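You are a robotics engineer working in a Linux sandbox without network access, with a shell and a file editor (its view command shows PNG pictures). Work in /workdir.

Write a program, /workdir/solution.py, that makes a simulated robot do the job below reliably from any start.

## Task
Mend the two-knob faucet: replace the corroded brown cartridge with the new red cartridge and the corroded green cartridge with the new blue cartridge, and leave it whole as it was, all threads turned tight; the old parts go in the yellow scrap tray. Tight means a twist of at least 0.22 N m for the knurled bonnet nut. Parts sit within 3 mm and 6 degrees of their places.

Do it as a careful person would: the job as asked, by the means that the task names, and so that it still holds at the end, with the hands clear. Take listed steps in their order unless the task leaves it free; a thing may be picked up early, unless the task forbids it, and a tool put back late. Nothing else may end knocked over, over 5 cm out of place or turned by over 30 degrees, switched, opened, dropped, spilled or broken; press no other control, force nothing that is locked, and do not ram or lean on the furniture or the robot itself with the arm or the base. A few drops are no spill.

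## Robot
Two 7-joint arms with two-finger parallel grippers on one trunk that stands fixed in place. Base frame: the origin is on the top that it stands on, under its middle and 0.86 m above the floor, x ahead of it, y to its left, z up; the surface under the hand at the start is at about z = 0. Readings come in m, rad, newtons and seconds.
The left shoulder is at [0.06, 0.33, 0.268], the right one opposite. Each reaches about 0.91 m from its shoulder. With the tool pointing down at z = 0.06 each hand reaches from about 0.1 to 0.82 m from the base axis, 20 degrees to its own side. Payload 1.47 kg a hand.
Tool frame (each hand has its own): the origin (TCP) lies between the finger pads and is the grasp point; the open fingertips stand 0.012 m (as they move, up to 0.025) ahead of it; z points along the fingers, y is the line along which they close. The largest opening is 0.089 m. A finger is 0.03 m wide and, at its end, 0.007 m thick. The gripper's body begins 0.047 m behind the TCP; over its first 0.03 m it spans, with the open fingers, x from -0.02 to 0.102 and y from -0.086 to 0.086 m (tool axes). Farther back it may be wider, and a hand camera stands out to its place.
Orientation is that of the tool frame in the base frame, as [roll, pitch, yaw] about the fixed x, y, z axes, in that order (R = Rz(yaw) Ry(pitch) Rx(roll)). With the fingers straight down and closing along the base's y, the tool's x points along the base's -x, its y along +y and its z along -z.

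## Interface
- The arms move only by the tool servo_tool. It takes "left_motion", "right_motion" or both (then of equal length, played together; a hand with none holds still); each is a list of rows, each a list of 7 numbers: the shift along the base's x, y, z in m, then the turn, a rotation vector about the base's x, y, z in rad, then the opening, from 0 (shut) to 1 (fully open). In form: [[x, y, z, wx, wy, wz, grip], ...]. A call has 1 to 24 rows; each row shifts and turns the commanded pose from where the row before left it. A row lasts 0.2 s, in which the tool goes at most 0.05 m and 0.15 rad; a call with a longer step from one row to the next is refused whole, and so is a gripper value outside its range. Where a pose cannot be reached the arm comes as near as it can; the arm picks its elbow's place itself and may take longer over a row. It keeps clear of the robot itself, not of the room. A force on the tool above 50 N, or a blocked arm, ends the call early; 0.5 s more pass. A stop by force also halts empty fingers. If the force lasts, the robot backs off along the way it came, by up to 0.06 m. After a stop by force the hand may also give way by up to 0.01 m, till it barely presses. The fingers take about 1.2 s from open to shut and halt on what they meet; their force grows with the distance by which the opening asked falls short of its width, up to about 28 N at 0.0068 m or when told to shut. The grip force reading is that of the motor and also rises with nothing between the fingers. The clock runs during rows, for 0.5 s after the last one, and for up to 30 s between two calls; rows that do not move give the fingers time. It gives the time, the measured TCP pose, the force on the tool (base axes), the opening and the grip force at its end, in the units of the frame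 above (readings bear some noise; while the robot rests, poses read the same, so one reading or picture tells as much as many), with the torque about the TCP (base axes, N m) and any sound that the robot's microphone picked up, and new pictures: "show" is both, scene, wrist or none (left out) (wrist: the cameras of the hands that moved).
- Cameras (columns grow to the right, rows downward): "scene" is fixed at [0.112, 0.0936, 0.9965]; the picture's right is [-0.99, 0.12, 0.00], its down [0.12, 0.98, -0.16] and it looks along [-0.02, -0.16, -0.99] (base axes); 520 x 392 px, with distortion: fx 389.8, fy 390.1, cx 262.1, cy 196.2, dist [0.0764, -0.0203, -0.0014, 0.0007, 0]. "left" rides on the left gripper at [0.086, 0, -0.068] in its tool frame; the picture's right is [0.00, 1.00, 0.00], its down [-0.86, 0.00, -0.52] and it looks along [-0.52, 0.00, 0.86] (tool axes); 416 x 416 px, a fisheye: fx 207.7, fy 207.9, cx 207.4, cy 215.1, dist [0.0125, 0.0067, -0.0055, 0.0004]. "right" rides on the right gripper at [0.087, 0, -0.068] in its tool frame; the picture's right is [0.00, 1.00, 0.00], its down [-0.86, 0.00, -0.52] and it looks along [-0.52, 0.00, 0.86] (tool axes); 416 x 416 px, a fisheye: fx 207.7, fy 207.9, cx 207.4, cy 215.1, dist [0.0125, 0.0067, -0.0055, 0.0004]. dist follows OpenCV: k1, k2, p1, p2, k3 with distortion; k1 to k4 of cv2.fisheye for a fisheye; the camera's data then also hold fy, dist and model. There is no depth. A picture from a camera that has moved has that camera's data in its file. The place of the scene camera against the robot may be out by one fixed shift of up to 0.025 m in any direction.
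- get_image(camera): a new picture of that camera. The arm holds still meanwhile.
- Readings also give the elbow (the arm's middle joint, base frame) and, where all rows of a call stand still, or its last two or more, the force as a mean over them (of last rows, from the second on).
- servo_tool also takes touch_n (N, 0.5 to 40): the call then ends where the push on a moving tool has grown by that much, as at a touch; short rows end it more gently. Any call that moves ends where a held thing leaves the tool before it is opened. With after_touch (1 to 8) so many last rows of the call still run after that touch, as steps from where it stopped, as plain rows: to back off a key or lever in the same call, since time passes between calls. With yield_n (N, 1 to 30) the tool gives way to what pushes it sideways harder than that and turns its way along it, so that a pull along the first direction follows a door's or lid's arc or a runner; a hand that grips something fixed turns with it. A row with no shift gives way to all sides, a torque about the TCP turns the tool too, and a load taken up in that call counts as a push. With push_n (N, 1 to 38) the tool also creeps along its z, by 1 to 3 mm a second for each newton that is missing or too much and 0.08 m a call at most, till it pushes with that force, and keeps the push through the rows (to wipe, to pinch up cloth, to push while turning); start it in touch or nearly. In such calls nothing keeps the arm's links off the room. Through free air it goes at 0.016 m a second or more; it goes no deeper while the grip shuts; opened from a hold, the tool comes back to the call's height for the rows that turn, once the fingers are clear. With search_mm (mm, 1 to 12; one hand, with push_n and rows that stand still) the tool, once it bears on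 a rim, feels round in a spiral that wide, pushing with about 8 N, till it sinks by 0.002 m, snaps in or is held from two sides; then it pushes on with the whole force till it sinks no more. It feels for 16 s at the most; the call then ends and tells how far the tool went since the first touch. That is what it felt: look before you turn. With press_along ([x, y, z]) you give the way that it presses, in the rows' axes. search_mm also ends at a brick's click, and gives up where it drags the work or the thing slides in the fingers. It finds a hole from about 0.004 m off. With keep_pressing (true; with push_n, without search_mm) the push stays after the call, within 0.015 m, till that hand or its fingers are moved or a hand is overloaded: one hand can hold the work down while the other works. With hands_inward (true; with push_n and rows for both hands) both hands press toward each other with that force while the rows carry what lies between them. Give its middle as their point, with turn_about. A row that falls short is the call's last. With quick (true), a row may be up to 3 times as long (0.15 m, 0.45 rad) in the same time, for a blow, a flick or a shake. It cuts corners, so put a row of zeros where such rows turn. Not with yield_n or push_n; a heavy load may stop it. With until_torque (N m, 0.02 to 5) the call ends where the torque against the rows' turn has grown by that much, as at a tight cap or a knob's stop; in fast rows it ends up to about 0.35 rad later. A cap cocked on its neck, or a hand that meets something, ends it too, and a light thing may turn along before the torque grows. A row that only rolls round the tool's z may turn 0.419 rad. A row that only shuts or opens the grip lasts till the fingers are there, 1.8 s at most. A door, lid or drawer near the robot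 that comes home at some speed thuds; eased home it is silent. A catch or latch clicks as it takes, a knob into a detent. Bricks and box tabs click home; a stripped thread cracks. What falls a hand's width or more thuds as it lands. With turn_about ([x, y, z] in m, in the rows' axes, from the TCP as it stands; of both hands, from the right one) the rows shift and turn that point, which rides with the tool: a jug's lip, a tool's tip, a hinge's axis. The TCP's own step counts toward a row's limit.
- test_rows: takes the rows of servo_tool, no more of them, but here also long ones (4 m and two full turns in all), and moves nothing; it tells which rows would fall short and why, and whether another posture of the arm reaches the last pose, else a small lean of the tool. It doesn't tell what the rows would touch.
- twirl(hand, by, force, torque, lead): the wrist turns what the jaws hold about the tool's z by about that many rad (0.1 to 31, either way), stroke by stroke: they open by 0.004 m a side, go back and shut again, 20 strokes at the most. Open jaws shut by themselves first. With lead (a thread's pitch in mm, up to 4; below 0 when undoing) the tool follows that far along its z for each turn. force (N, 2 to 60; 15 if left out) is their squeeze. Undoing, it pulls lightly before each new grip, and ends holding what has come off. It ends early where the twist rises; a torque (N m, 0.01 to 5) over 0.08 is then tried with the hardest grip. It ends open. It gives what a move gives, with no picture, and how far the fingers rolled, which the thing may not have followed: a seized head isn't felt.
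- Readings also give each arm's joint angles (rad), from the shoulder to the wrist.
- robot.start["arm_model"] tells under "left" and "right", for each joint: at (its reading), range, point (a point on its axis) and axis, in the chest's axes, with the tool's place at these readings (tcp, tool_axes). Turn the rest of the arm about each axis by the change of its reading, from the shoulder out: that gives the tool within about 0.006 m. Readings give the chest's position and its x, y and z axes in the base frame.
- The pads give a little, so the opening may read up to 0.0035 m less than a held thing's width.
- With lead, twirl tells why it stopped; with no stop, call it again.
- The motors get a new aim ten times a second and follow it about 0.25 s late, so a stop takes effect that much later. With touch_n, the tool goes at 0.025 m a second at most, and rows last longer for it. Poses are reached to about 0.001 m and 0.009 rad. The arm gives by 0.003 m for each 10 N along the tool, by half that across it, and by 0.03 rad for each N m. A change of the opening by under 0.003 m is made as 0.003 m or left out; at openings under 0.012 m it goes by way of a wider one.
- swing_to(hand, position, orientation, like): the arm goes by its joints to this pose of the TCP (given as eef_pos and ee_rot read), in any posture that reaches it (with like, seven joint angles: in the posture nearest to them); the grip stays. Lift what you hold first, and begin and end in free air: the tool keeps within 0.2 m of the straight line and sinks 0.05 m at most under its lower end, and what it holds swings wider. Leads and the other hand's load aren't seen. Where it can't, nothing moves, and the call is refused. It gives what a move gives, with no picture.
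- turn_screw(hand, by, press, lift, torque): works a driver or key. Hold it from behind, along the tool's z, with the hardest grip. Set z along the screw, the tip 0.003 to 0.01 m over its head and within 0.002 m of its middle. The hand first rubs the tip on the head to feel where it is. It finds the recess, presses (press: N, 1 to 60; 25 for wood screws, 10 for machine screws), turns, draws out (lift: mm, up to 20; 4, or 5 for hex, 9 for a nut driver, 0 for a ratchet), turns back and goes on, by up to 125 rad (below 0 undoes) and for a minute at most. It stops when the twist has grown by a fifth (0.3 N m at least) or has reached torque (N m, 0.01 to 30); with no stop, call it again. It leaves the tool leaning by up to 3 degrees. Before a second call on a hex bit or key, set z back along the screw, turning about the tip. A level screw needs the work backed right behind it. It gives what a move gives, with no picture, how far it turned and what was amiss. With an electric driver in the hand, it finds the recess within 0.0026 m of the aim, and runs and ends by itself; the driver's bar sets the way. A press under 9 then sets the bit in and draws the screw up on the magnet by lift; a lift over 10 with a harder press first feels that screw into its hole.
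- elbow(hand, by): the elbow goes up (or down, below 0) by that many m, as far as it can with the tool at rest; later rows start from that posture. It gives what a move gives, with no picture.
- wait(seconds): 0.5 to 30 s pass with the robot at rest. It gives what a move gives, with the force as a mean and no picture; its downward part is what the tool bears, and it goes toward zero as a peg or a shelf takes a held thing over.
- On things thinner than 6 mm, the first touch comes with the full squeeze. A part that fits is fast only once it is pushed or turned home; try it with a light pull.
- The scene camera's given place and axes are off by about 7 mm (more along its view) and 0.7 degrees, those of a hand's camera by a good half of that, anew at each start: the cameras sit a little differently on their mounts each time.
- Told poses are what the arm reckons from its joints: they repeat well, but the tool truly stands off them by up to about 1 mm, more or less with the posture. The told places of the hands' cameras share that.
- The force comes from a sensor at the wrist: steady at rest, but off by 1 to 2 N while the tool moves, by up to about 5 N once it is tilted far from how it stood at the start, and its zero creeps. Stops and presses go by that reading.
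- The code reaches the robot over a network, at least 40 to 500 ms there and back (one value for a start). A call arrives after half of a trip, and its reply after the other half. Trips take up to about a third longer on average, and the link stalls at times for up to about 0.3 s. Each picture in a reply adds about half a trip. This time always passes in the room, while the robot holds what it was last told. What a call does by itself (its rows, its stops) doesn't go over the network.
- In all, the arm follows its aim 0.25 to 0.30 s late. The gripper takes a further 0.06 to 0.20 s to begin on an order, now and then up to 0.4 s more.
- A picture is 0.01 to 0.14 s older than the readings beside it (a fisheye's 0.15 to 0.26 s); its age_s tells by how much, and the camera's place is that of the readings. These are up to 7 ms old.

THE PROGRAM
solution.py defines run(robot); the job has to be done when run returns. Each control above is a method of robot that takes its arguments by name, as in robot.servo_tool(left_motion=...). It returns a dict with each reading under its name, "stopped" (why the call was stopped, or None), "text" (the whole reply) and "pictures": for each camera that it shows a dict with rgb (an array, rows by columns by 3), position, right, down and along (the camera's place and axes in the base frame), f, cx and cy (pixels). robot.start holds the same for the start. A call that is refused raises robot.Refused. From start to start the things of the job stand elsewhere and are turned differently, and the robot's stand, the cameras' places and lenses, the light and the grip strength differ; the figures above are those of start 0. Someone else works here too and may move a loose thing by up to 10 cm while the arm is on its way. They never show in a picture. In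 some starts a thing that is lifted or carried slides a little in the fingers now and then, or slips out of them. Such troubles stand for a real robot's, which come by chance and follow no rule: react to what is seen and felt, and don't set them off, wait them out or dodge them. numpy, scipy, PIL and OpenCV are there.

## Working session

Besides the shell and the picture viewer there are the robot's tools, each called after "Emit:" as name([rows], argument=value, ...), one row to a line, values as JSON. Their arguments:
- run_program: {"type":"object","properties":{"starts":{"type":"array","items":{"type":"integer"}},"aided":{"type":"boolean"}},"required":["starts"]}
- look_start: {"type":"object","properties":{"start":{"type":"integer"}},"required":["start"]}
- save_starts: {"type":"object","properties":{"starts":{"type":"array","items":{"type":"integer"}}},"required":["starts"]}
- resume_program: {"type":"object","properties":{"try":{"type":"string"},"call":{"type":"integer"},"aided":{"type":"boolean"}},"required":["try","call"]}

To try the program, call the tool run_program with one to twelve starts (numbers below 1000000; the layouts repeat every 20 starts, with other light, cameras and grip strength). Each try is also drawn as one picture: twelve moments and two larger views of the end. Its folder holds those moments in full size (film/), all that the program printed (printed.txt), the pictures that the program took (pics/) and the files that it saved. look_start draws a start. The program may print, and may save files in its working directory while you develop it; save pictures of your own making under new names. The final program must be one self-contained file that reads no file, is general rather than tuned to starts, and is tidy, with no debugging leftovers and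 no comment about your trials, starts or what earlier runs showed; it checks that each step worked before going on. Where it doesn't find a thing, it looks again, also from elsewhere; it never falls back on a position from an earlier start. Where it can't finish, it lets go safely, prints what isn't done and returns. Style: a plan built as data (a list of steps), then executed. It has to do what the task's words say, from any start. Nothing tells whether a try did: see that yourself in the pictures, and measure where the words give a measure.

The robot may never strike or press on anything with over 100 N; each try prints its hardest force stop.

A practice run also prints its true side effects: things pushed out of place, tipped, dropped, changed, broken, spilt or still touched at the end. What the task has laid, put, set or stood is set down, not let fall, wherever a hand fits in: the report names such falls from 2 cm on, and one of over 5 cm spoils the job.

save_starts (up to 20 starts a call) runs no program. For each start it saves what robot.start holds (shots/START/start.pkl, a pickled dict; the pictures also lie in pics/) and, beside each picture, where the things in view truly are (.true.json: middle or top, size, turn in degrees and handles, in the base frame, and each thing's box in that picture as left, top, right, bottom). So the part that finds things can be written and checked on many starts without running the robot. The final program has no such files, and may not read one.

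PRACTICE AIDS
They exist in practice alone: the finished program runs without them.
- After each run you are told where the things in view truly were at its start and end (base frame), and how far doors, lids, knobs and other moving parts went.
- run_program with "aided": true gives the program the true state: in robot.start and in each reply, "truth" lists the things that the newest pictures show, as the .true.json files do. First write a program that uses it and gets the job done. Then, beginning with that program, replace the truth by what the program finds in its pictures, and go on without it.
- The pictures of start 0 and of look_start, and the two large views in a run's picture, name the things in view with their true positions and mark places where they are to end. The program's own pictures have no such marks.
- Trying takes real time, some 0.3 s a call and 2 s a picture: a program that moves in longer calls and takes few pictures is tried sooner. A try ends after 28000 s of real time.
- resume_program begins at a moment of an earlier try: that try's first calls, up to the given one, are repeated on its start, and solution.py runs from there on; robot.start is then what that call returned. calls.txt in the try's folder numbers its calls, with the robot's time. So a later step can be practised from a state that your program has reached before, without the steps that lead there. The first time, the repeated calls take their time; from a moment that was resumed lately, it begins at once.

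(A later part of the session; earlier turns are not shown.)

```bash
cd /workdir/runs; grep -vE "  turn|  break|pull |     H" 009_start26/log.txt | cut -c1-260 | sed -n 30,200p
```

```text
over r t 91.2 [ 0.336  -0.4005  0.1064] e [-0.   0.5 -0.4] j7 -2.87 F [-0.5 -0.2 -2.4] T [ 0.05 -0.07  0.  ] g 0.0207  ['stops so far: 1, the hardest at 61 N']
HELD preset chrome spout cover [22.   0.3 38.4] tilt 0 yaw -90.0 gap 0.0207
set r t 93.1 [ 0.3361 -0.4     0.0909] e [0. 0. 0.] j7 -2.87 F [-0.3 -0.1 -2.3] T [ 0.01 -0.04  0.  ] g 0.0207 stopped in row 1 (right hand): the force on the tool changed by as much as was asked; the commanded pose now lies on the row's lin ['stops so far: 1,
    chrome spout cover [0.315, -0.4, 0.052] -90.0 0 [0.0, 0.104]
    knurled bonnet nut [0.336, 0.021, 0.075] -90.0 0 [0.066, 0.083]
    knurled bonnet nut [0.335, -0.081, 0.075] -90.0 0 [0.066, 0.083]
    corroded brown cartridge [0.336, 0.021, 0.082] -90.0 0 [0.052, 0.112]
    corroded green cartridge [0.335, -0.081, 0.082] -90.0 1 [0.052, 0.112]
    faucet body [0.335, -0.03, 0.045] -90.0 0 [0.014, 0.076]
nut grip r t 108.8 [0.336  0.0219 0.0916] e [ 0.  -0.9 -0.6] j7 2.73 F [-0.2  0.   0.4] T [ 0.   -0.01  0.  ] g 0.0375  ['stops so far: 1, the hardest at 61 N']
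  tug r t 118.9 [0.3362 0.0211 0.0931] e [-0.2 -0.1  2.8] j7 -2.60 F [ 2.7 -0.2 -5.8] T [ 0.1  -0.07  0.01] g 0.0375  ['stops so far: 1, the hardest at 61 N']
nut grip r t 126.4 [0.3354 0.0218 0.0921] e [ 0.6 -0.8  0.2] j7 2.74 F [-1.4  0.4  0.5] T [0.03 0.03 0.01] g 0.0361  ['stops so far: 1, the hardest at 61 N']
  tug r t 132.1 [0.3361 0.0211 0.0933] e [-0.1 -0.1  3.9] j7 -2.40 F [ 0.7 -1.3 -6.8] T [ 0.1  -0.09  0.04] g 0.0361  ['stops so far: 1, the hardest at 61 N']
nut grip r t 140.2 [0.3355 0.0224 0.0927] e [ 0.5 -1.4  0.8] j7 2.74 F [-2.1  0.6  0.5] T [0.03 0.01 0.02] g 0.0372  ['stops so far: 1, the hardest at 61 N']
  tug r t 145.8 [0.3363 0.0216 0.094 ] e [-0.3 -0.6  4.5] j7 -2.40 F [ 0.8  1.2 -7. ] T [ 0.12 -0.07  0.04] g 0.0372  ['stops so far: 1, the hardest at 61 N']
nut grip r t 154.3 [0.3355 0.0221 0.0929] e [ 0.5 -1.1  1.9] j7 2.74 F [ 0.1 -0.1  0.2] T [0.01 0.04 0.  ] g 0.0375  ['stops so far: 1, the hardest at 61 N']
  tug r t 160.0 [0.336  0.0222 0.0977] e [ 0.  -1.2  2. ] j7 -2.40 F [-0.1  0.1 -0.6] T [-0.01 -0.01  0.  ] g 0.0375  ['stops so far: 1, the hardest at 61 N']
TURNED 21.0
HELD up knurled bonnet nut [ 0.7  0.  15. ] tilt 0 yaw 31.0 gap 0.0375
over r t 165.3 [ 0.2349 -0.0994  0.0529] e [ 1.1 -0.6  2.1] j7 -1.55 F [-0.3  0.  -0.6] T [ 0.01 -0.03  0.01] g 0.0375  ['stops so far: 1, the hardest at 61 N']
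HELD preset knurled bonnet nut [ 0.9 -0.3 14.9] tilt 0 yaw -21.0 gap 0.0375
set r t 167.4 [ 0.2359 -0.0991  0.0366] e [0. 0. 0.] j7 -1.54 F [-0.2 -0.1  0.8] T [ 0.01 -0.02  0.  ] g 0.0375 stopped in row 1 (right hand): the force on the tool changed by as much as was asked; the commanded pose now lies on the row's lin ['stops so far: 1
    knurled bonnet nut [0.235, -0.099, 0.021] -21.0 0 [0.012, 0.029]
    knurled bonnet nut [0.335, -0.08, 0.075] -90.0 0 [0.066, 0.083]
old grip r t 175.1 [0.3358 0.0214 0.1073] e [ 0.2 -0.4 -0.3] j7 -2.23 F [-0.1  1.   0. ] T [0.03 0.03 0.01] g 0.0148  ['stops so far: 1, the hardest at 61 N']
HELD grip corroded brown cartridge [-0.1  0.5 25.3] tilt 1 yaw -90.0 gap 0.0148
HELD up corroded brown cartridge [ 0.4  0.3 25.4] tilt 1 yaw -89.0 gap 0.0148
over r t 182.8 [0.3652 0.163  0.0871] e [ 0.8  0.  -1.1] j7 -2.09 F [-0.2 -0.1 -0.1] T [ 0.01 -0.03  0.  ] g 0.0148  ['stops so far: 1, the hardest at 61 N']
HELD preset corroded brown cartridge [ 0.3 -0.1 26.1] tilt 1 yaw -89.0 gap 0.0148
set r t 184.7 [0.3658 0.163  0.0712] e [0. 0. 0.] j7 -2.09 F [0.  0.  0.4] T [0. 0. 0.] g 0.0148 stopped in row 1 (right hand): the force on the tool changed by as much as was asked; the commanded pose now lies on the row's lin ['stops so far: 1, the hardest a
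    corroded brown cartridge [0.366, 0.163, 0.046] -90.0 0 [0.016, 0.076]
    new red cartridge [0.267, -0.179, 0.042] 45.0 0 [0.012, 0.072]
    new blue cartridge [0.343, -0.227, 0.042] -171.0 0 [0.012, 0.072]
    new red cartridge [0.267, -0.179, 0.042] 45.0 0 [0.012, 0.072]
new grip r t 193.4 [ 0.2667 -0.1788  0.0677] e [ 0.3 -0.2 -0.7] j7 -2.52 F [-0.1  0.1  0. ] T [ 0.02 -0.01  0.  ] g 0.0148  ['stops so far: 1, the hardest at 61 N']
HELD grip new red cartridge [-0.4 -0.2 25.7] tilt 1 yaw 45.0 gap 0.0148
HELD up new red cartridge [-0.5  0.9 25.5] tilt 1 yaw 45.0 gap 0.0148
HELD over new red cartridge [ 0.1 -0.3 26.2] tilt 1 yaw 45.0 gap 0.0148
over r t 197.4 [0.3361 0.0223 0.1412] e [-0.1 -1.3 -1.2] j7 -2.23 F [-0.2 -0.1  0. ] T [ 0.01 -0.01  0.  ] g 0.0148  
insert r t 199.2 [0.3357 0.0222 0.1285] e [0. 0. 0.] j7 -2.22 F [ 0.5  0.6 -0.3] T [ 0.02 -0.02  0.  ] g 0.0148 stopped in row 1 (right hand): the force on the tool changed by as much as was asked; the commanded pose now lies on the row's lin ['stops so far: 1
search r t 216.5 [0.3372 0.0219 0.1181] e [0. 0. 0.] j7 -2.21 F [-3.9  0.7  7.5] T [-0.02  0.15 -0.01] g 0.0148  ['the right tool went since the first touch: [0.0013, -0.0003, -0.0104]', 'stops so far: 1, the hardest at 61 N']
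    new red cartridge [0.337, 0.022, 0.094] 46.0 4 [0.063, 0.125]
    faucet body [0.335, -0.031, 0.045] -90.0 0 [0.014, 0.076]
    knurled bonnet nut [0.285, -0.156, 0.021] -34.0 0 [0.012, 0.029]
    knurled bonnet nut [0.335, -0.082, 0.075] -90.0 0 [0.066, 0.083]
nut regrip r t 225.8 [ 0.2373 -0.099   0.0361] e [-1.4 -0.1  0.5] j7 -1.56 F [1.1 0.7 7. ] T [ 0.12  0.05 -0.02] g 0.0  ['stops so far: 1, the hardest at 61 N']
HELD grip knurled bonnet nut [-73.5 -10.   16.6] tilt 0 yaw -34.0 gap 0.0
HELD over knurled bonnet nut [ 45.9 -91.9  85.3] tilt 0 yaw -90.0 gap 0.0
nut on r t 232.4 [0.3377 0.0235 0.1422] e [0. 0. 0.] j7 -2.67 F [-1.  -1.3  3.1] T [-0.07  0.03  0.01] g 0.0 stopped in row 1 (right hand): the force on the tool changed by as much as was asked; the commanded pose now lies on the row's lin ['stops so far: 1, t
search r t 249.3 [0.3367 0.0273 0.1406] e [0. 0. 0.] j7 -2.66 F [ 0.1 -1.6  5.4] T [-0.03 -0.01  0.01] g 0.0  ['the right tool went since the first touch: [-0.0009, 0.0037, -0.0016]', 'stops so far: 1, the hardest at 61 N']
    knurled bonnet nut [0.285, -0.156, 0.021] -34.0 0 [0.012, 0.029]
    knurled bonnet nut [0.335, -0.081, 0.075] -90.0 0 [0.066, 0.083]
  screw 0.0 r t 251.1 [0.337  0.0282 0.1403] e [-0.3 -0.9 -0.1] j7 -1.25 F [ 0.8 -1.3  5.6] T [-0.08  0.02  0.01] g 0.0  ['stops so far: 1, the hardest at 61 N']
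  screw 1.4 r t 252.6 [0.3379 0.0274 0.1399] e [-1.2 -0.1 -0.1] j7 0.13 F [ 2.5 -0.4  4.9] T [-0.04 -0.02  0.01] g 0.0  ['stops so far: 1, the hardest at 61 N']
  screw 2.8 r t 254.1 [0.3368 0.0282 0.1401] e [-0.1 -0.9 -0.7] j7 1.51 F [-0.2 -0.9  7.5] T [-0.05 -0.02  0.02] g 0.0  ['stops so far: 1, the hardest at 61 N']
  screw 4.2 r t 255.7 [0.3377 0.0274 0.14  ] e [-1.  -0.1 -1. ] j7 2.93 F [ 1.9 -0.8  7. ] T [-0.02 -0.08 -0.01] g 0.0  ['stops so far: 1, the hardest at 61 N']
    knurled bonnet nut [0.285, -0.156, 0.021] -34.0 0 [0.012, 0.029]
    knurled bonnet nut [0.335, -0.081, 0.075] -90.0 0 [0.066, 0.083]
regrip r t 265.2 [0.336  0.0217 0.1397] e [ 0.  -0.7  0.1] j7 -2.80 F [-0.3  0.1  3.7] T [-0.04  0.   -0.01] g 0.0  ['stops so far: 1, the hardest at 61 N']
  screw 5.6 r t 266.8 [0.3367 0.0208 0.1398] e [0. 0. 0.] j7 -1.91 F [-0.2  0.2  0.8] T [-0.01  0.02  0.  ] g 0.0 stopped in row 3 (right hand): the held thing left the tool; the commanded pose is now the measured one ['stops so far: 1, the hardest at 61 N']
  tighten r t 267.7 [0.3367 0.0207 0.1398] e [0.  0.1 0. ] j7 -1.90 F [0.  0.1 0.5] T [-0.02  0.01  0.  ] g 0.0  ['stops so far: 1, the hardest at 61 N']
  tighten r t 268.6 [0.3367 0.0207 0.1398] e [0.  0.1 0. ] j7 -1.88 F [ 0.  -0.1  0.4] T [ 0.02  0.01 -0.01] g 0.0  ['stops so far: 1, the hardest at 61 N']
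  tighten r t 269.5 [0.3367 0.0207 0.1398] e [0.  0.1 0. ] j7 -1.87 F [ 0.1 -0.1  0.3] T [ 0.02  0.03 -0.01] g 0.0  ['stops so far: 1, the hardest at 61 N']
  tighten r t 270.4 [0.3368 0.0207 0.1398] e [-0.1  0.1  0. ] j7 -1.85 F [-0.1  0.1  0.3] T [-0.01 -0.02  0.  ] g 0.0  ['stops so far: 1, the hardest at 61 N']
  tighten r t 271.4 [0.3368 0.0207 0.1398] e [-0.1  0.1  0. ] j7 -1.84 F [-0.2  0.   0.3] T [ 0.01 -0.01  0.  ] g 0.0  ['stops so far: 1, the hardest at 61 N']
  tighten r t 272.3 [0.3368 0.0207 0.1398] e [-0.1  0.1  0. ] j7 -1.82 F [-0.1  0.1  0.2] T [0. 0. 0.] g 0.0  ['stops so far: 1, the hardest at 61 N']
  tighten r t 273.2 [0.3368 0.0207 0.1398] e [-0.1  0.1  0. ] j7 -1.81 F [0.1 0.1 0.2] T [-0.01  0.02 -0.01] g 0.0  ['stops so far: 1, the hardest at 61 N']
  tighten r t 274.1 [0.3369 0.0207 0.1398] e [-0.2  0.1  0. ] j7 -1.79 F [0.1 0.2 0.2] T [-0.03  0.03 -0.01] g 0.0  ['stops so far: 1, the hardest at 61 N']
  tighten r t 275.0 [0.3369 0.0207 0.1398] e [-0.2  0.1  0. ] j7 -1.77 F [0.  0.2 0.2] T [-0.04  0.02 -0.01] g 0.0  ['stops so far: 1, the hardest at 61 N']
  tighten r t 275.9 [0.3369 0.0207 0.1398] e [-0.2  0.1  0. ] j7 -1.76 F [0.1 0.2 0.1] T [-0.03  0.02  0.  ] g 0.0  ['stops so far: 1, the hardest at 61 N']
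  tighten r t 276.8 [0.3369 0.0207 0.1398] e [-0.2  0.1  0. ] j7 -1.75 F [0.1 0.3 0.3] T [-0.04  0.04 -0.01] g 0.0  ['stops so far: 1, the hardest at 61 N']
  tighten r t 277.7 [0.337  0.0207 0.1398] e [-0.3  0.1  0. ] j7 -1.73 F [-0.1  0.2  0.3] T [-0.03  0.01 -0.01] g 0.0  ['stops so far: 1, the hardest at 61 N']
    knurled bonnet nut [0.285, -0.156, 0.021] -34.0 0 [0.012, 0.029]
    knurled bonnet nut [0.335, -0.081, 0.075] -90.0 0 [0.066, 0.083]
    faucet body [0.335, -0.03, 0.045] -90.0 0 [0.014, 0.076]
    knurled bonnet nut [0.285, -0.156, 0.021] -34.0 0 [0.012, 0.029]
    knurled bonnet nut [0.335, -0.081, 0.075] -90.0 0 [0.066, 0.083]
    corroded brown cartridge [0.366, 0.164, 0.046] -90.0 0 [0.016, 0.076]
    corroded green cartridge [0.335, -0.081, 0.082] -90.0 0 [0.052, 0.112]
    faucet body [0.335, -0.03, 0.045] -90.0 0 [0.014, 0.076]
nut grip r t 291.3 [ 0.3352 -0.0808  0.0912] e [-0.2 -0.2 -0.2] j7 2.77 F [ 0.1 -2.7  1.1] T [-0.01 -0.01  0.03] g 0.0367  ['stops so far: 1, the hardest at 61 N']
  tug r t 301.6 [ 0.3356 -0.0811  0.0926] e [-0.6  0.1  3.3] j7 -2.60 F [ 4.3 -0.5 -6.7] T [-0.04 -0.11 -0.05] g 0.0367  ['stops so far: 1, the hardest at 61 N']
nut grip r t 309.4 [ 0.3354 -0.0804  0.0922] e [-0.4 -0.6  0.1] j7 2.75 F [ 1.4 -0.8  0.4] T [-0.01 -0.01  0.  ] g 0.0375  ['stops so far: 1, the hardest at 61 N']
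  tug r t 315.1 [ 0.3356 -0.0811  0.0938] e [-0.6  0.1  3.4] j7 -2.40 F [ 4.5 -0.7 -6.4] T [ 0.04 -0.1  -0.04] g 0.0375  ['stops so far: 1, the hardest at 61 N']
nut grip r t 322.3 [ 0.3356 -0.0803  0.0926] e [-0.6 -0.7  0.9] j7 2.74 F [ 0.6 -0.3  0.4] T [-0.02  0.    0.  ] g 0.0372  ['stops so far: 1, the hardest at 61 N']
  tug r t 328.2 [ 0.3359 -0.0811  0.0941] e [-0.9  0.1  4.4] j7 -2.41 F [ 4.1 -0.2 -6.4] T [ 0.02 -0.12 -0.03] g 0.0372  ['stops so far: 1, the hardest at 61 N']
nut grip r t 335.6 [ 0.3354 -0.0804  0.0927] e [-0.4 -0.6  2.1] j7 2.76 F [ 2.1 -1.3  0.5] T [-0.02  0.   -0.04] g 0.0356  ['stops so far: 1, the hardest at 61 N']
  tug r t 341.2 [ 0.3357 -0.0801  0.0967] e [-0.7 -0.9  3. ] j7 -2.40 F [ 0.9 -1.6 -0.6] T [-0.02  0.02  0.01] g 0.0356  ['stops so far: 1, the hardest at 61 N']
TURNED 21.0
HELD up knurled bonnet nut [ 0.3  0.3 14.4] tilt 0 yaw 34.0 gap 0.0356
over r t 346.6 [ 0.2354 -0.0991  0.0527] e [ 0.6 -0.9  2.3] j7 -1.41 F [ 0.2  0.  -0.2] T [-0.01  0.03  0.  ] g 0.0356  ['stops so far: 1, the hardest at 61 N']
HELD preset knurled bonnet nut [ 1.2  0.3 14.7] tilt 0 yaw -18.0 gap 0.0356
set r t 348.6 [ 0.2364 -0.0991  0.0366] e [0. 0. 0.] j7 -1.39 F [-0.1 -0.1  0.7] T [0.01 0.01 0.  ] g 0.0356 stopped in row 1 (right hand): the force on the tool changed by as much as was asked; the commanded pose now lies on the row's lin ['stops so far: 1, t
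    knurled bonnet nut [0.285, -0.156, 0.021] -34.0 0 [0.012, 0.029]
    knurled bonnet nut [0.236, -0.098, 0.021] -19.0 0 [0.012, 0.029]
old grip r t 356.2 [ 0.335  -0.0813  0.1068] e [0.  0.3 0.2] j7 -2.40 F [-0.3  0.4  0.4] T [ 0.    0.   -0.01] g 0.0148  ['stops so far: 1, the hardest at 61 N']
HELD grip corroded green cartridge [ 0.   0.4 24.8] tilt 0 yaw -90.0 gap 0.0148
HELD up corroded green cartridge [ 0.3 -0.2 25.4] tilt 4 yaw -88.0 gap 0.0151
over r t 364.5 [0.3258 0.1639 0.086 ] e [ 0.2 -0.9  0. ] j7 -1.99 F [0.2 0.  0.1] T [0.   0.02 0.  ] g 0.0151  ['stops so far: 1, the hardest at 61 N']
HELD preset corroded green cartridge [ 0.9  0.1 25. ] tilt 4 yaw -88.0 gap 0.0151
set r t 366.4 [0.326  0.1637 0.0717] e [0. 0. 0.] j7 -1.99 F [0.4 0.  0.8] T [0.04 0.02 0.  ] g 0.0151 stopped in row 1 (right hand): the force on the tool changed by as much as was asked; the commanded pose now lies on the row's lin ['stops so far: 1, the har
    corroded green cartridge [0.325, 0.162, 0.046] -81.0 0 [0.016, 0.076]
    new red cartridge [0.333, 0.018, 0.086] 43.0 3 [0.055, 0.116]
    new blue cartridge [0.338, -0.231, 0.042] -172.0 0 [0.012, 0.072]
    new blue cartridge [0.338, -0.231, 0.042] -172.0 0 [0.012, 0.072]
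new grip r t 375.0 [ 0.3379 -0.2296  0.0671] e [ 0.1 -1.4 -0.1] j7 -2.80 F [-0.2  0.1  0.4] T [0.03 0.   0.  ] g 0.0151  ['stops so far: 1, the hardest at 61 N']
HELD grip new blue cartridge [-0.1 -0.4 25.1] tilt 3 yaw -172.0 gap 0.0151
HELD up new blue cartridge [-0.7  0.3 24.5] tilt 3 yaw -172.0 gap 0.0151
HELD over new blue cartridge [-0.9 -0.1 24.3] tilt 3 yaw -172.0 gap 0.0151
over r t 378.6 [ 0.3371 -0.0799  0.1403] e [-0.1 -1.1 -0.3] j7 -2.46 F [ 0.2 -0.1 -0.1] T [0.02 0.03 0.  ] g 0.0151  
insert r t 380.4 [ 0.3369 -0.0796  0.1309] e [0. 0. 0.] j7 -2.45 F [ 0.1 -0.4  0.7] T [ 0.03  0.01 -0.01] g 0.0148 stopped in row 1 (right hand): the force on the tool changed by as much as was asked; the commanded pose now lies on the row's lin ['stops so far
search r t 397.7 [ 0.3358 -0.0778  0.1296] e [0. 0. 0.] j7 -2.47 F [ 1.2 -0.8  9. ] T [ 0.04 -0.01  0.02] g 0.0148  ['the right tool went since the first touch: [-0.0018, 0.0018, -0.0012]', 'stops so far: 1, the hardest at 61 N']
    new blue cartridge [0.336, -0.078, 0.106] -169.0 0 [0.076, 0.136]
    faucet body [0.333, -0.034, 0.045] -90.0 0 [0.014, 0.076]
    knurled bonnet nut [0.282, -0.16, 0.021] -34.0 0 [0.012, 0.029]
    knurled bonnet nut [0.233, -0.102, 0.021] -19.0 0 [0.012, 0.029]
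nut regrip r t 407.3 [ 0.2357 -0.0984  0.0364] e [ 0.7 -0.7  0.2] j7 -1.42 F [ 1.5 -0.7 10.4] T [-0.05 -0.05  0.01] g 0.0356  ['stops so far: 1, the hardest at 61 N']
HELD grip knurled bonnet nut [-0.7 -0.1 16.4] tilt 0 yaw -19.0 gap 0.0356
HELD over knurled bonnet nut [-1.  -0.6 15.6] tilt 0 yaw 54.0 gap 0.0356
nut on r t 416.5 [ 0.3332 -0.0814  0.1001] e [0. 0. 0.] j7 -2.73 F [-0.4 -0.4  0.8] T [-0.01 -0.01  0.  ] g 0.0356 stopped in row 2 (right hand): the force on the tool changed by as much as was asked; the commanded pose now lies on the row's lin ['stops so far
search r t 422.6 [ 0.3311 -0.0845  0.0947] e [0. 0. 0.] j7 -2.74 F [0.6 0.2 0.7] T [ 0.   -0.02  0.  ] g 0.0356 stopped in row 3 (right hand): it sank and bears again, or is held from two sides; the commanded pose is now the measured one ['the right tool went 
    knurled bonnet nut [0.281, -0.159, 0.021] -34.0 0 [0.012, 0.029]
    knurled bonnet nut [0.332, -0.084, 0.079] 55.0 0 [0.07, 0.088]
  screw 0.0 r t 424.4 [ 0.3314 -0.0837  0.0944] e [-0.3 -0.8 -0.1] j7 -1.37 F [ 0.7  3.  -0.6] T [0.   0.05 0.04] g 0.0356  ['stops so far: 1, the hardest at 61 N']
  screw 1.4 r t 425.9 [ 0.3319 -0.0842  0.0942] e [-0.8 -0.3 -0.3] j7 0.03 F [ 2.8  0.3 -0.4] T [-0.01  0.02  0.03] g 0.0356  ['stops so far: 1, the hardest at 61 N']
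  screw 2.8 r t 427.4 [ 0.3316 -0.0853  0.0938] e [-0.5  0.8 -0.3] j7 1.43 F [ 2.8  0.  -0.1] T [-0.03  0.03  0.04] g 0.0356  ['stops so far: 1, the hardest at 61 N']
  screw 4.2 r t 429.0 [ 0.3308 -0.0851  0.0935] e [ 0.3  0.6 -0.4] j7 2.80 F [-0.1 -2.7  1.4] T [0.02 0.01 0.03] g 0.0356  ['stops so far: 1, the hardest at 61 N']
    knurled bonnet nut [0.281, -0.159, 0.021] -34.0 0 [0.012, 0.029]
    knurled bonnet nut [0.331, -0.084, 0.078] 94.0 0 [0.069, 0.086]
regrip r t 436.5 [ 0.3355 -0.0829  0.0933] e [-0.5  1.9  0.1] j7 -2.74 F [ 1.7 -4.6  1.2] T [-0.05 -0.02  0.03] g 0.0364  ['stops so far: 1, the hardest at 61 N']
  screw 5.6 r t 438.0 [ 0.3336 -0.0875  0.093 ] e [ 1.4  6.5 -0. ] j7 -1.38 F [ -4.  -15.1   7.1] T [-0.12  0.09  0.08] g 0.0361  ['stops so far: 1, the hardest at 61 N']
  screw 7.0 r t 439.6 [ 0.3296 -0.0864  0.0927] e [ 5.4  5.4 -0.1] j7 0.01 F [-11.5 -12.    9.4] T [-0.2   0.33  0.03] g 0.0361  ['stops so far: 1, the hardest at 61 N']
  screw 8.4 r t 441.1 [ 0.33   -0.0817  0.0921] e [5.  0.7 0.1] j7 1.42 F [-11.8  -2.5   6. ] T [0.17 0.32 0.01] g 0.0361  ['stops so far: 1, the hardest at 61 N']
  screw 9.8 r t 442.6 [ 0.3348 -0.0811  0.0917] e [0.2 0.1 0.1] j7 2.82 F [-0.9 -1.5  1. ] T [ 0.29  0.23 -0.01] g 0.0361  ['stops so far: 1, the hardest at 61 N']
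    knurled bonnet nut [0.281, -0.159, 0.021] -34.0 0 [0.012, 0.029]
    knurled bonnet nut [0.333, -0.084, 0.076] 130.0 0 [0.068, 0.085]
regrip r t 450.1 [ 0.3354 -0.0827  0.0919] e [-0.4  1.7 -0.2] j7 -2.78 F [ 1.7 -4.3  1.9] T [-0.04  0.04  0.01] g 0.0361  ['stops so far: 1, the hardest at 61 N']
  screw 11.2 r t 451.6 [ 0.3343 -0.0862  0.0915] e [ 0.7  5.2 -0.2] j7 -1.41 F [ -2.7 -12.6   5.5] T [-0.15 -0.15  0.06] g 0.0361  ['stops so far: 1, the hardest at 61 N']
  screw 12.6 r t 453.2 [ 0.3309 -0.0856  0.0911] e [ 4.1  4.6 -0.2] j7 -0.01 F [ -8.4 -11.3   8.3] T [0.05 0.33 0.01] g 0.0361  ['stops so far: 1, the hardest at 61 N']
  screw 14.0 r t 457.9 [ 0.3313 -0.082   0.0907] e [ 3.7  1.  -0.2] j7 1.39 F [-9.1 -3.   5.3] T [0.13 0.15 0.01] g 0.0361  ['stops so far: 1, the hardest at 61 N']
  screw 15.4 r t 462.6 [ 0.3344 -0.0814  0.0902] e [ 0.6  0.4 -0.1] j7 2.79 F [-3.2 -0.8  0.3] T [0.24 0.21 0.03] g 0.0361  ['stops so far: 1, the hardest at 61 N']
    knurled bonnet nut [0.282, -0.159, 0.021] -34.0 0 [0.012, 0.029]
    knurled bonnet nut [0.333, -0.084, 0.075] 168.0 0 [0.066, 0.084]
regrip r t 470.2 [ 0.3354 -0.0826  0.0926] e [-0.4  1.6 -1.6] j7 -2.77 F [ 1.1 -5.6  3.8] T [-0.05  0.01 -0.02] g 0.0364  ['stops so far: 1, the hardest at 61 N']
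  screw 16.8 r t 475.4 [ 0.3339 -0.0849  0.0923] e [ 1.1  3.9 -1.7] j7 -1.40 F [-2.8 -9.4  4.7] T [-0.15  0.15  0.05] g 0.0361  ['stops so far: 1, the hardest at 61 N']
  screw 18.2 r t 477.4 [ 0.3335 -0.085   0.0922] e [0. 0. 0.] j7 -1.10 F [-0.6 -0.3  0.3] T [ 0.02 -0.02 -0.18] g 0.0361 stopped in row 5 (right hand): the torque grew by the amount asked; the commanded pose is now the measured one ['stops so far: 1, the harde
  tighten r t 478.3 [ 0.3335 -0.085   0.0922] e [0. 0. 0.] j7 -1.10 F [ 0.  -0.7  0.3] T [0.03 0.01 0.2 ] g 0.0361  ['stops so far: 1, the hardest at 61 N']
  tighten r t 479.2 [ 0.3335 -0.085   0.0922] e [0. 0. 0.] j7 -1.09 F [ 0.1 -0.5  0.3] T [0.03 0.03 0.22] g 0.0361  ['stops so far: 1, the hardest at 61 N']
  tighten r t 480.1 [ 0.3334 -0.085   0.0922] e [0.1 0.  0. ] j7 -1.07 F [ 0.  -0.4  0.5] T [0.02 0.02 0.21] g 0.0361  ['stops so far: 1, the hardest at 61 N']
  tighten r t 481.1 [ 0.3334 -0.085   0.0922] e [0.1 0.  0. ] j7 -1.05 F [ 0.1 -0.5  0.4] T [0.03 0.02 0.23] g 0.0361  ['stops so far: 1, the hardest at 61 N']
  tighten r t 482.0 [ 0.3334 -0.085   0.0922] e [0.1 0.  0. ] j7 -1.04 F [ 0.1 -0.4  0.3] T [0.02 0.03 0.23] g 0.0361  ['stops so far: 1, the hardest at 61 N']
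  tighten r t 482.9 [ 0.3334 -0.085   0.0922] e [0.1 0.  0. ] j7 -1.02 F [ 0.1 -0.5  0.1] T [0.03 0.03 0.24] g 0.0361  ['stops so far: 1, the hardest at 61 N']
  tighten r t 483.8 [ 0.3335 -0.085   0.0919] e [0.  0.  0.3] j7 -1.01 F [ 0.1 -0.5  0.1] T [0.02 0.01 0.25] g 0.0361  ['stops so far: 1, the hardest at 61 N']
  tighten r t 484.7 [ 0.3335 -0.085   0.0919] e [0.  0.  0.3] j7 -0.99 F [-0.1 -0.8  0.4] T [0.04 0.   0.26] g 0.0361  ['stops so far: 1, the hardest at 61 N']
  tighten r t 485.6 [ 0.3334 -0.085   0.0918] e [0.1 0.  0.4] j7 -0.98 F [ 0.2 -0.5  0.2] T [0.03 0.01 0.26] g 0.0361  ['stops so far: 1, the hardest at 61 N']
  tighten r t 486.5 [ 0.3335 -0.085   0.0919] e [0.  0.  0.3] j7 -0.97 F [-0.4 -0.4  0.3] T [-0.01 -0.2   0.26] g 0.0361  ['stops so far: 1, the hardest at 61 N']
  tighten r t 487.5 [ 0.3334 -0.085   0.0918] e [0.1 0.  0.4] j7 -0.95 F [ 0.  -0.2  0.4] T [-0.01  0.01  0.29] g 0.0361  ['stops so far: 1, the hardest at 61 N']
  tighten r t 488.4 [ 0.3333 -0.085   0.0918] e [0.2 0.  0.4] j7 -0.94 F [ 0.1 -0.1  0.2] T [-0.01  0.03  0.28] g 0.0361  ['stops so far: 1, the hardest at 61 N']
    knurled bonnet nut [0.282, -0.158, 0.021] -34.0 0 [0.012, 0.029]
    knurled bonnet nut [0.333, -0.083, 0.075] 59.0 0 [0.066, 0.083]
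    faucet body [0.333, -0.032, 0.045] -90.0 0 [0.014, 0.076]
    chrome spout cover [0.315, -0.4, 0.052] -90.0 0 [0.0, 0.104]
HELD grip chrome spout cover [21.3 -0.1 39.5] tilt 0 yaw -90.0 gap 0.0207
HELD over chrome spout cover [20.5  0.  38.8] tilt 0 yaw -90.0 gap 0.0207
cover on r t 505.8 [ 0.3218 -0.0511  0.2066] e [0. 0. 0.] j7 3.06 F [ 0.2 -0.1 -2.3] T [0.01 0.03 0.  ] g 0.0207 stopped in row 1 (right hand): the force on the tool changed by as much as was asked; the commanded pose now lies on the row's lin ["right hand out
search r t 514.8 [ 0.3209 -0.0517  0.1505] e [0. 0. 0.] j7 2.98 F [-0.2 -0.1 -1.8] T [ 0.02 -0.01  0.01] g 0.0213 stopped in row 3 (right hand): it sank and bears again, or is held from two sides; the commanded pose is now the measured one ["right hand out of 
    new red cartridge [0.332, 0.02, 0.085] 43.0 5 [0.054, 0.116]
    new blue cartridge [0.406, 0.03, 0.01] 172.0 90 [-0.001, 0.022]
    chrome spout cover [0.282, -0.039, 0.091] -90.0 31 [0.006, 0.177]
    faucet body [0.333, -0.033, 0.045] -90.0 0 [0.014, 0.076]
    red faucet knob [0.234, 0.058, 0.028] -91.0 0 [0.012, 0.044]
```

```bash
cd /workdir/runs; for s in 8 11 15 28 6; do echo == $s; grep -E "^(insert|search|HELD over|nut on|cover on|knob on|tug)|Trace|stopped in.*(50 N|blocked)" 009_start$s/log.txt | sed -e "s/\['stops so far[^]]*\]//; s/stopped in row/SR/; s/the commanded pose.*lin//" | cut -c1-250; done
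```

```text
== 8
HELD over new red cartridge [-0.3  0.2 26. ] tilt 0 yaw 122.0 gap 0.0148
insert r t 187.6 [0.3344 0.0228 0.1282] e [0. 0. 0.] j7 -2.22 F [ 0.4  1.9 -3.5] T [0.04 0.02 0.  ] g 0.0148 SR 1 (right hand): the force on the tool changed by as much as was asked;  
search r t 204.8 [0.3362 0.0251 0.1172] e [0. 0. 0.] j7 -2.20 F [-7.   1.9  6.6] T [ 0.05  0.24 -0.03] g 0.0148  ['the right tool went since the first touch: [0.0007, 0.0016, -0.0099]', 'stops so far: 1, the hardest at 67 N']
HELD over knurled bonnet nut [ 5.4  0.1 15.6] tilt 0 yaw 46.0 gap 0.0372
nut on r t 219.6 [0.3395 0.0221 0.1237] e [0. 0. 0.] j7 -2.63 F [ 0.5  0.1 -0.6] T [-0.01  0.07  0.01] g 0.036 SR 1 (right hand): the force on the tool changed by as much as was asked;  
search r t 226.2 [0.3428 0.0229 0.1131] e [0. 0. 0.] j7 -2.64 F [0.7 1.1 0.3] T [-0.02  0.12 -0.01] g 0.036 SR 3 (right hand): it sank and bears again, or is held from two sides; the commanded pose is now the measured one ['the right tool went since 
HELD over new blue cartridge [ 0.5 -0.4 24.4] tilt 0 yaw 18.0 gap 0.0148
insert r t 527.7 [ 0.338  -0.0783  0.1307] e [0. 0. 0.] j7 -2.41 F [ 0.5 -0.3  0.7] T [0.01 0.08 0.  ] g 0.0148 SR 1 (right hand): the force on the tool changed by as much as was asked;  
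search r t 542.7 [ 0.3352 -0.0782  0.1211] e [0. 0. 0.] j7 -2.39 F [0.6 0.2 0.3] T [0.   0.02 0.04] g 0.0148 SR 3 (right hand): it sank and bears again, or is held from two sides; the commanded pose is now the measured one ['the right tool went since
HELD over knurled bonnet nut [-0.2 -0.5 16.8] tilt 0 yaw 60.0 gap 0.0355
nut on r t 559.4 [ 0.3361 -0.0788  0.1058] e [0. 0. 0.] j7 -2.81 F [ 0.6  0.2 -0.7] T [-0.01  0.1   0.  ] g 0.0355 SR 2 (right hand): the force on the tool changed by as much as was asked;  
search r t 576.6 [ 0.3349 -0.0788  0.0995] e [0. 0. 0.] j7 -2.80 F [ 0.6 -0.4  5.5] T [-0.02  0.02 -0.02] g 0.0355  ['the right tool went since the first touch: [-0.0013, -0.0001, -0.0061]', 'stops so far: 1, the hardest at 67 N']
HELD over chrome spout cover [22.5 -0.3 39.2] tilt 0 yaw -90.0 gap 0.0207
cover on r t 690.8 [ 0.324  -0.0518  0.2047] e [0. 0. 0.] j7 3.06 F [ 0.4  0.1 -2.3] T [0.01 0.04 0.  ] g 0.0207 SR 1 (right hand): the force on the tool changed by as much as was asked;  ["right hand out of reach, approached as far as the arm can: r
search r t 696.9 [ 0.3233 -0.0513  0.1666] e [0. 0. 0.] j7 3.00 F [ 0.2  0.2 -1.6] T [0.02 0.04 0.02] g 0.0213 SR 3 (right hand): it sank and bears again, or is held from two sides; the commanded pose is now the measured one ['the right tool went sin
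HELD over blue faucet knob [-43.6 187.3 156. ] tilt 88 yaw 77.0 gap 0.0
knob on r t 711.1 [ 0.3349 -0.0787  0.1472] e [0. 0. 0.] j7 2.37 F [1.9 0.5 0.9] T [ 0.05 -0.01 -0.03] g 0.0 SR 1 (right hand): the force on the tool changed by as much as was asked;  
search r t 719.4 [ 0.3455 -0.0798  0.1359] e [0. 0. 0.] j7 2.32 F [ 1.2 -0.4  1.7] T [-0.01  0.03  0.02] g 0.0 SR 3 (right hand): it sank and bears again, or is held from two sides; the commanded pose is now the measured one ['the right tool went sin
tug r t 721.0 [ 0.3455 -0.0798  0.1395] e [0.  0.  0.4] j7 2.32 F [ 0.3 -0.1 -0.1] T [0.03 0.04 0.01] g 0.0  
HELD over red faucet knob [ 0.6  0.  10.7] tilt 0 yaw -90.0 gap 0.0405
knob on l t 738.5 [0.3363 0.021  0.1599] e [0. 0. 0.] j7 2.40 F [ 0.2  0.4 -0.8] T [-0.06  0.02 -0.01] g 0.0405 SR 1 (left hand): the force on the tool changed by as much as was asked; e 
search l t 747.3 [0.3409 0.0246 0.1428] e [0. 0. 0.] j7 2.35 F [ 0.7  0.4 -0.8] T [-0.05  0.11 -0.01] g 0.0405 SR 3 (left hand): it sank and bears again, or is held from two sides; the commanded pose is now the measured one ['the left tool went since
tug l t 748.9 [0.3421 0.0247 0.1473] e [-1.2 -0.1 -0.5] j7 2.35 F [ 0.6  0.1 -0.7] T [-0.02  0.08 -0.01] g 0.0405  
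== 11
HELD over new red cartridge [-0.1 -0.7 26.4] tilt 0 yaw 9.0 gap 0.0147
insert r t 203.7 [0.3352 0.0226 0.1319] e [0. 0. 0.] j7 -2.22 F [-0.2 -0.2  0.4] T [-0.06  0.07 -0.01] g 0.0147 SR 1 (right hand): the force on the tool changed by as much as was asked;  
search r t 206.7 [0.3347 0.022  0.1259] e [0. 0. 0.] j7 -2.22 F [0.2 0.4 1.1] T [-0.03  0.02 -0.01] g 0.0147 SR 3 (right hand): it sank and bears again, or is held from two sides; the commanded pose is now the measured one ['the right tool went since
HELD over knurled bonnet nut [ 2.   0.  17.5] tilt 0 yaw 55.0 gap 0.0368
nut on r t 222.9 [0.3354 0.0222 0.1089] e [0. 0. 0.] j7 -2.73 F [0.5 0.5 0.7] T [-0.06  0.06 -0.01] g 0.0368 SR 2 (right hand): the force on the tool changed by as much as was asked;  
search r t 240.2 [0.3349 0.0208 0.1032] e [0. 0. 0.] j7 -2.71 F [5.3 2.  3.4] T [ 0.01  0.01 -0.04] g 0.0368  ['the right tool went since the first touch: [-0.0007, -0.0012, -0.0055]', 'stops so far: 1, the hardest at 82 N']
HELD over new blue cartridge [-1.  -1.1 24.6] tilt 1 yaw -152.0 gap 0.0147
insert r t 541.6 [ 0.3362 -0.0808  0.1304] e [0. 0. 0.] j7 -2.43 F [0.  0.5 0.1] T [-0.07 -0.01  0.01] g 0.0147 SR 1 (right hand): the force on the tool changed by as much as was asked;  
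search r t 552.1 [ 0.3345 -0.0898  0.1296] e [0. 0. 0.] j7 -2.42 F [ 2.6 -0.6  7.8] T [-0.18 -0.07  0.03] g 0.0147  ['the right tool went since the first touch: [-0.0027, -0.0087, -0.0007]', 'stops so far: 1, the hardest at 82 N']
HELD over knurled bonnet nut [-1.8  0.4 17.6] tilt 0 yaw 61.0 gap 0.0357
nut on r t 568.2 [ 0.3331 -0.0807  0.1259] e [0. 0. 0.] j7 -2.81 F [ 0.   0.5 -0.3] T [-0.08  0.    0.  ] g 0.0357 SR 1 (right hand): the force on the tool changed by as much as was asked;  
search r t 585.6 [ 0.333  -0.0804  0.1199] e [0. 0. 0.] j7 -2.81 F [-0.7 -0.8  5.8] T [-0.09  0.    0.  ] g 0.0357  ['the right tool went since the first touch: [-0.0005, -0.0001, -0.0056]', 'stops so far: 1, the hardest at 82 N']
HELD over chrome spout cover [20.2 -0.8 37.5] tilt 0 yaw -90.0 gap 0.0207
cover on r t 633.6 [ 0.3215 -0.0525  0.2112] e [0. 0. 0.] j7 3.05 F [ 0.3  0.4 -2.1] T [-0.03  0.03  0.01] g 0.0207 SR 1 (right hand): the force on the tool changed by as much as was asked;  ["right hand out of reach, approached as far as the arm can
search r t 641.0 [ 0.3211 -0.0513  0.1675] e [0. 0. 0.] j7 2.99 F [ 0.2  0.7 -1.3] T [-0.03 -0.05 -0.01] g 0.0212 SR 3 (right hand): it sank and bears again, or is held from two sides; the commanded pose is now the measured one ["right hand out of re
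HELD over blue faucet knob [-93.7 111.5 145.8] tilt 88 yaw 102.0 gap 0.0
knob on r t 656.7 [ 0.3304 -0.086   0.148 ] e [0. 0. 0.] j7 2.35 F [0.1 0.2 0.6] T [-0.07  0.01  0.  ] g 0.0 SR 1 (right hand): the force on the tool changed by as much as was asked;  
search r t 674.1 [ 0.3397 -0.0931  0.1385] e [0. 0. 0.] j7 2.34 F [ 5.5 -0.5  7.2] T [-0.02 -0.04 -0.05] g 0.0  ['the right tool went since the first touch: [0.0084, -0.0085, -0.0085]', 'stops so far: 1, the hardest at 82 N']
tug r t 675.0 [ 0.3388 -0.0933  0.1393] e [0.9 0.2 3.2] j7 2.35 F [5.1 1.5 2.5] T [-0.02 -0.05 -0.08] g 0.0  
HELD over red faucet knob [-5.5 -0.2 10.7] tilt 0 yaw -91.0 gap 0.0405
knob on l t 696.0 [0.3288 0.0165 0.1532] e [0. 0. 0.] j7 2.45 F [-0.6  1.5  0.6] T [-0.21 -0.07  0.01] g 0.0405 SR 1 (left hand): the force on the tool changed by as much as was asked; e 
search l t 713.3 [0.3228 0.0166 0.1488] e [0. 0. 0.] j7 2.42 F [-2.3  0.6  9.1] T [-0.25 -0.06 -0.03] g 0.0405  ['the left tool went since the first touch: [-0.0061, -0.0003, -0.0039]', 'stops so far: 1, the hardest at 82 N']
tug l t 714.3 [0.3226 0.0167 0.149 ] e [ 0.2 -0.1  3.8] j7 2.42 F [ 0.7 -0.5  2.4] T [-0.18 -0.01 -0.01] g 0.0405  
== 15
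HELD over new red cartridge [ 0.7 -0.1 24.6] tilt 2 yaw 146.0 gap 0.0153
insert r t 199.0 [0.336  0.0205 0.125 ] e [0. 0. 0.] j7 -2.22 F [ 0.   0.7 -2.9] T [ 0.04 -0.05  0.01] g 0.0153 SR 2 (right hand): the force on the tool changed by as much as was asked;  
search r t 206.0 [0.3367 0.0212 0.1181] e [0. 0. 0.] j7 -2.20 F [-0.7 -0.8 -0.2] T [ 0.03 -0.02  0.  ] g 0.0147 SR 3 (right hand): it sank and bears again, or is held from two sides; the commanded pose is now the measured one ['the right tool went si
HELD over knurled bonnet nut [-0.   0.1 15.8] tilt 0 yaw 44.0 gap 0.0375
nut on r t 222.3 [0.3359 0.0219 0.1018] e [0. 0. 0.] j7 -2.64 F [-0.3 -0.3 -0.1] T [ 0.05 -0.04 -0.01] g 0.0375 SR 2 (right hand): the force on the tool changed by as much as was asked;  
search r t 234.8 [0.335  0.019  0.0984] e [0. 0. 0.] j7 -2.63 F [0.5 0.4 0.7] T [-0.02 -0.01  0.  ] g 0.0375 SR 3 (right hand): it sank and bears again, or is held from two sides; the commanded pose is now the measured one ['the right tool went since
HELD over new blue cartridge [ 0.3 -0.5 24.7] tilt 0 yaw 18.0 gap 0.0147
insert r t 530.2 [ 0.3372 -0.0806  0.1311] e [0. 0. 0.] j7 -2.41 F [-0.5 -0.3  0.8] T [ 0.03 -0.03 -0.01] g 0.0147 SR 1 (right hand): the force on the tool changed by as much as was asked;  
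search r t 543.0 [ 0.3328 -0.0815  0.1232] e [0. 0. 0.] j7 -2.37 F [ 0.2 -0.5  0.9] T [ 0.08 -0.06  0.01] g 0.0147 SR 3 (right hand): it sank and bears again, or is held from two sides; the commanded pose is now the measured one ['the right tool went
HELD over knurled bonnet nut [-2.  0. 16.] tilt 0 yaw 62.0 gap 0.0357
nut on r t 557.8 [ 0.3347 -0.0813  0.1208] e [0. 0. 0.] j7 -2.82 F [-0.5 -0.3 -0.1] T [ 0.06 -0.06 -0.01] g 0.0357 SR 1 (right hand): the force on the tool changed by as much as was asked;  
search r t 561.7 [ 0.3344 -0.0818  0.107 ] e [0. 0. 0.] j7 -2.83 F [-0.9 -0.9  1.7] T [ 0.03 -0.04  0.01] g 0.0357 SR 3 (right hand): it sank and bears again, or is held from two sides; the commanded pose is now the measured one ['the right tool went
HELD over chrome spout cover [19.9  0.2 37.9] tilt 0 yaw -91.0 gap 0.0207
cover on r t 775.3 [ 0.3238 -0.0576  0.2047] e [0. 0. 0.] j7 3.06 F [-0.3 -0.1 -2.3] T [ 0.04 -0.04  0.  ] g 0.0207 SR 1 (right hand): the force on the tool changed by as much as was asked;  ["right hand out of reach, approached as far as the arm can
search r t 781.2 [ 0.3239 -0.0544  0.177 ] e [0. 0. 0.] j7 3.03 F [-0.1 -0.3 -2. ] T [0.04 0.01 0.  ] g 0.0207 SR 3 (right hand): it sank and bears again, or is held from two sides; the commanded pose is now the measured one ['the right tool went sin
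== 28
HELD over new red cartridge [-0.9 -0.7 25.2] tilt 0 yaw 127.0 gap 0.0148
insert r t 192.0 [0.3342 0.0222 0.1   ] e [ 0.8 -0.2 -0. ] j7 -2.20 F [ 0.1 -0.1 -0.2] T [0.01 0.01 0.  ] g 0.0148  
search r t 211.6 [0.3413 0.0186 0.0664] e [0. 0. 0.] j7 -2.24 F [-0.7  0.3  9.5] T [-0.09 -0.06  0.  ] g 0.0148  ['the right tool went since the first touch: [0.0062, -0.0037, -0.0027]', 'stops so far: 1, the hardest at 66 N']
HELD over knurled bonnet nut [ 65.1 -59.8  84.8] tilt 0 yaw -84.0 gap 0.0
nut on r t 232.5 [0.3355 0.0222 0.0962] e [0. 0. 0.] j7 -2.65 F [-0.4  0.3  0. ] T [-0.03 -0.06 -0.01] g 0.0 SR 2 (right hand): the force on the tool changed by as much as was asked;  
search r t 250.1 [0.3361 0.0205 0.0963] e [0. 0. 0.] j7 -2.63 F [-0.2  0.7  3.7] T [ 0.01 -0.06 -0.01] g 0.0  ['the right tool went since the first touch: [0.0005, -0.0027, 0.0003]', 'stops so far: 2, the hardest at 79 N']
HELD over new blue cartridge [-1.  -0.4 25.1] tilt 1 yaw 15.0 gap 0.0148
insert r t 548.4 [ 0.2891 -0.0615  0.1146] e [0. 0. 0.] j7 -2.29 F [-0.6  0.1  0.9] T [-0.03 -0.08  0.  ] g 0.0148 SR 2 (right hand): the force on the tool changed by as much as was asked;  
search r t 562.4 [ 0.2976 -0.065   0.0939] e [0. 0. 0.] j7 -2.34 F [-0.5  0.   1.1] T [-0.01 -0.04  0.  ] g 0.0148 SR 3 (right hand): it sank and bears again, or is held from two sides; the commanded pose is now the measured one ['the right tool went
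HELD over knurled bonnet nut [ 45.5 -19.2  83.4] tilt 0 yaw -87.0 gap 0.0
nut on r t 582.2 [ 0.2868 -0.0624  0.1141] e [0. 0. 0.] j7 -2.76 F [-0.4  0.3  0.7] T [-0.02 -0.08  0.  ] g 0.0 SR 1 (right hand): the force on the tool changed by as much as was asked;  
search r t 599.7 [ 0.2859 -0.0661  0.1141] e [0. 0. 0.] j7 -2.76 F [2.6 0.2 5.5] T [-0.03 -0.03  0.02] g 0.0  ['the right tool went since the first touch: [-0.001, -0.0036, 0.0001]', 'stops so far: 6, the hardest at 79 N']
HELD over chrome spout cover [ 21.9  -0.6 124. ] tilt 0 yaw -86.0 gap 0.0
cover on r t 656.8 [ 0.2388 -0.0864  0.1646] e [0. 0. 0.] j7 3.06 F [ 0.  -0.1  1. ] T [-0.03 -0.01  0.01] g 0.0 SR 2 (right hand): the force on the tool changed by as much as was asked;  
search r t 674.4 [ 0.2401 -0.0838  0.164 ] e [0. 0. 0.] j7 3.06 F [-3.1 -0.5  8.3] T [-0.16  0.13  0.01] g 0.0  ['the right tool went since the first touch: [0.0016, 0.0025, -0.0002]', 'stops so far: 6, the hardest at 79 N']
HELD over blue faucet knob [ -4.3 210.2 146.5] tilt 0 yaw 17.0 gap 0.0
knob on r t 694.8 [ 0.3739 -0.0715  0.1135] e [ 1.1  0.5 -0.5] j7 2.29 F [-0.6  0.7  0.1] T [-0.08 -0.09  0.  ] g 0.0  
search r t 716.8 [ 0.3788 -0.0707  0.0401] e [0. 0. 0.] j7 2.23 F [-1.6  0.1  9.1] T [-0.1   0.02 -0.03] g 0.0  ['the right tool went since the first touch: [0.0009, -0.0004, -0.0005]', 'stops so far: 6, the hardest at 79 N']
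tug r t 717.9 [ 0.3772 -0.0718  0.0399] e [1.6 1.1 4.2] j7 2.24 F [0.2 1.  0.8] T [-0.12 -0.01  0.  ] g 0.0  
HELD over red faucet knob [ -24.2 -257.3  146.1] tilt 0 yaw -88.0 gap 0.0032
knob on l t 744.4 [0.4012 0.0214 0.1115] e [-0.2 -0.4  1.5] j7 2.32 F [ 0.4 -0.1 -0.7] T [0.02 0.07 0.01] g 0.0032  
search l t 758.3 [0.4047 0.0186 0.0445] e [0. 0. 0.] j7 2.62 F [-2.   0.9  1.7] T [ 0.09 -0.16  0.08] g 0.0036 SR 3 (left hand): it sank and bears again, or is held from two sides; the commanded pose is now the measured one ['the left tool went since
tug l t 759.4 [0.405  0.0183 0.048 ] e [-0.3  0.3  0.5] j7 2.62 F [-0.4  0.1  0.6] T [ 0.03 -0.05  0.02] g 0.0032  
== 6
```

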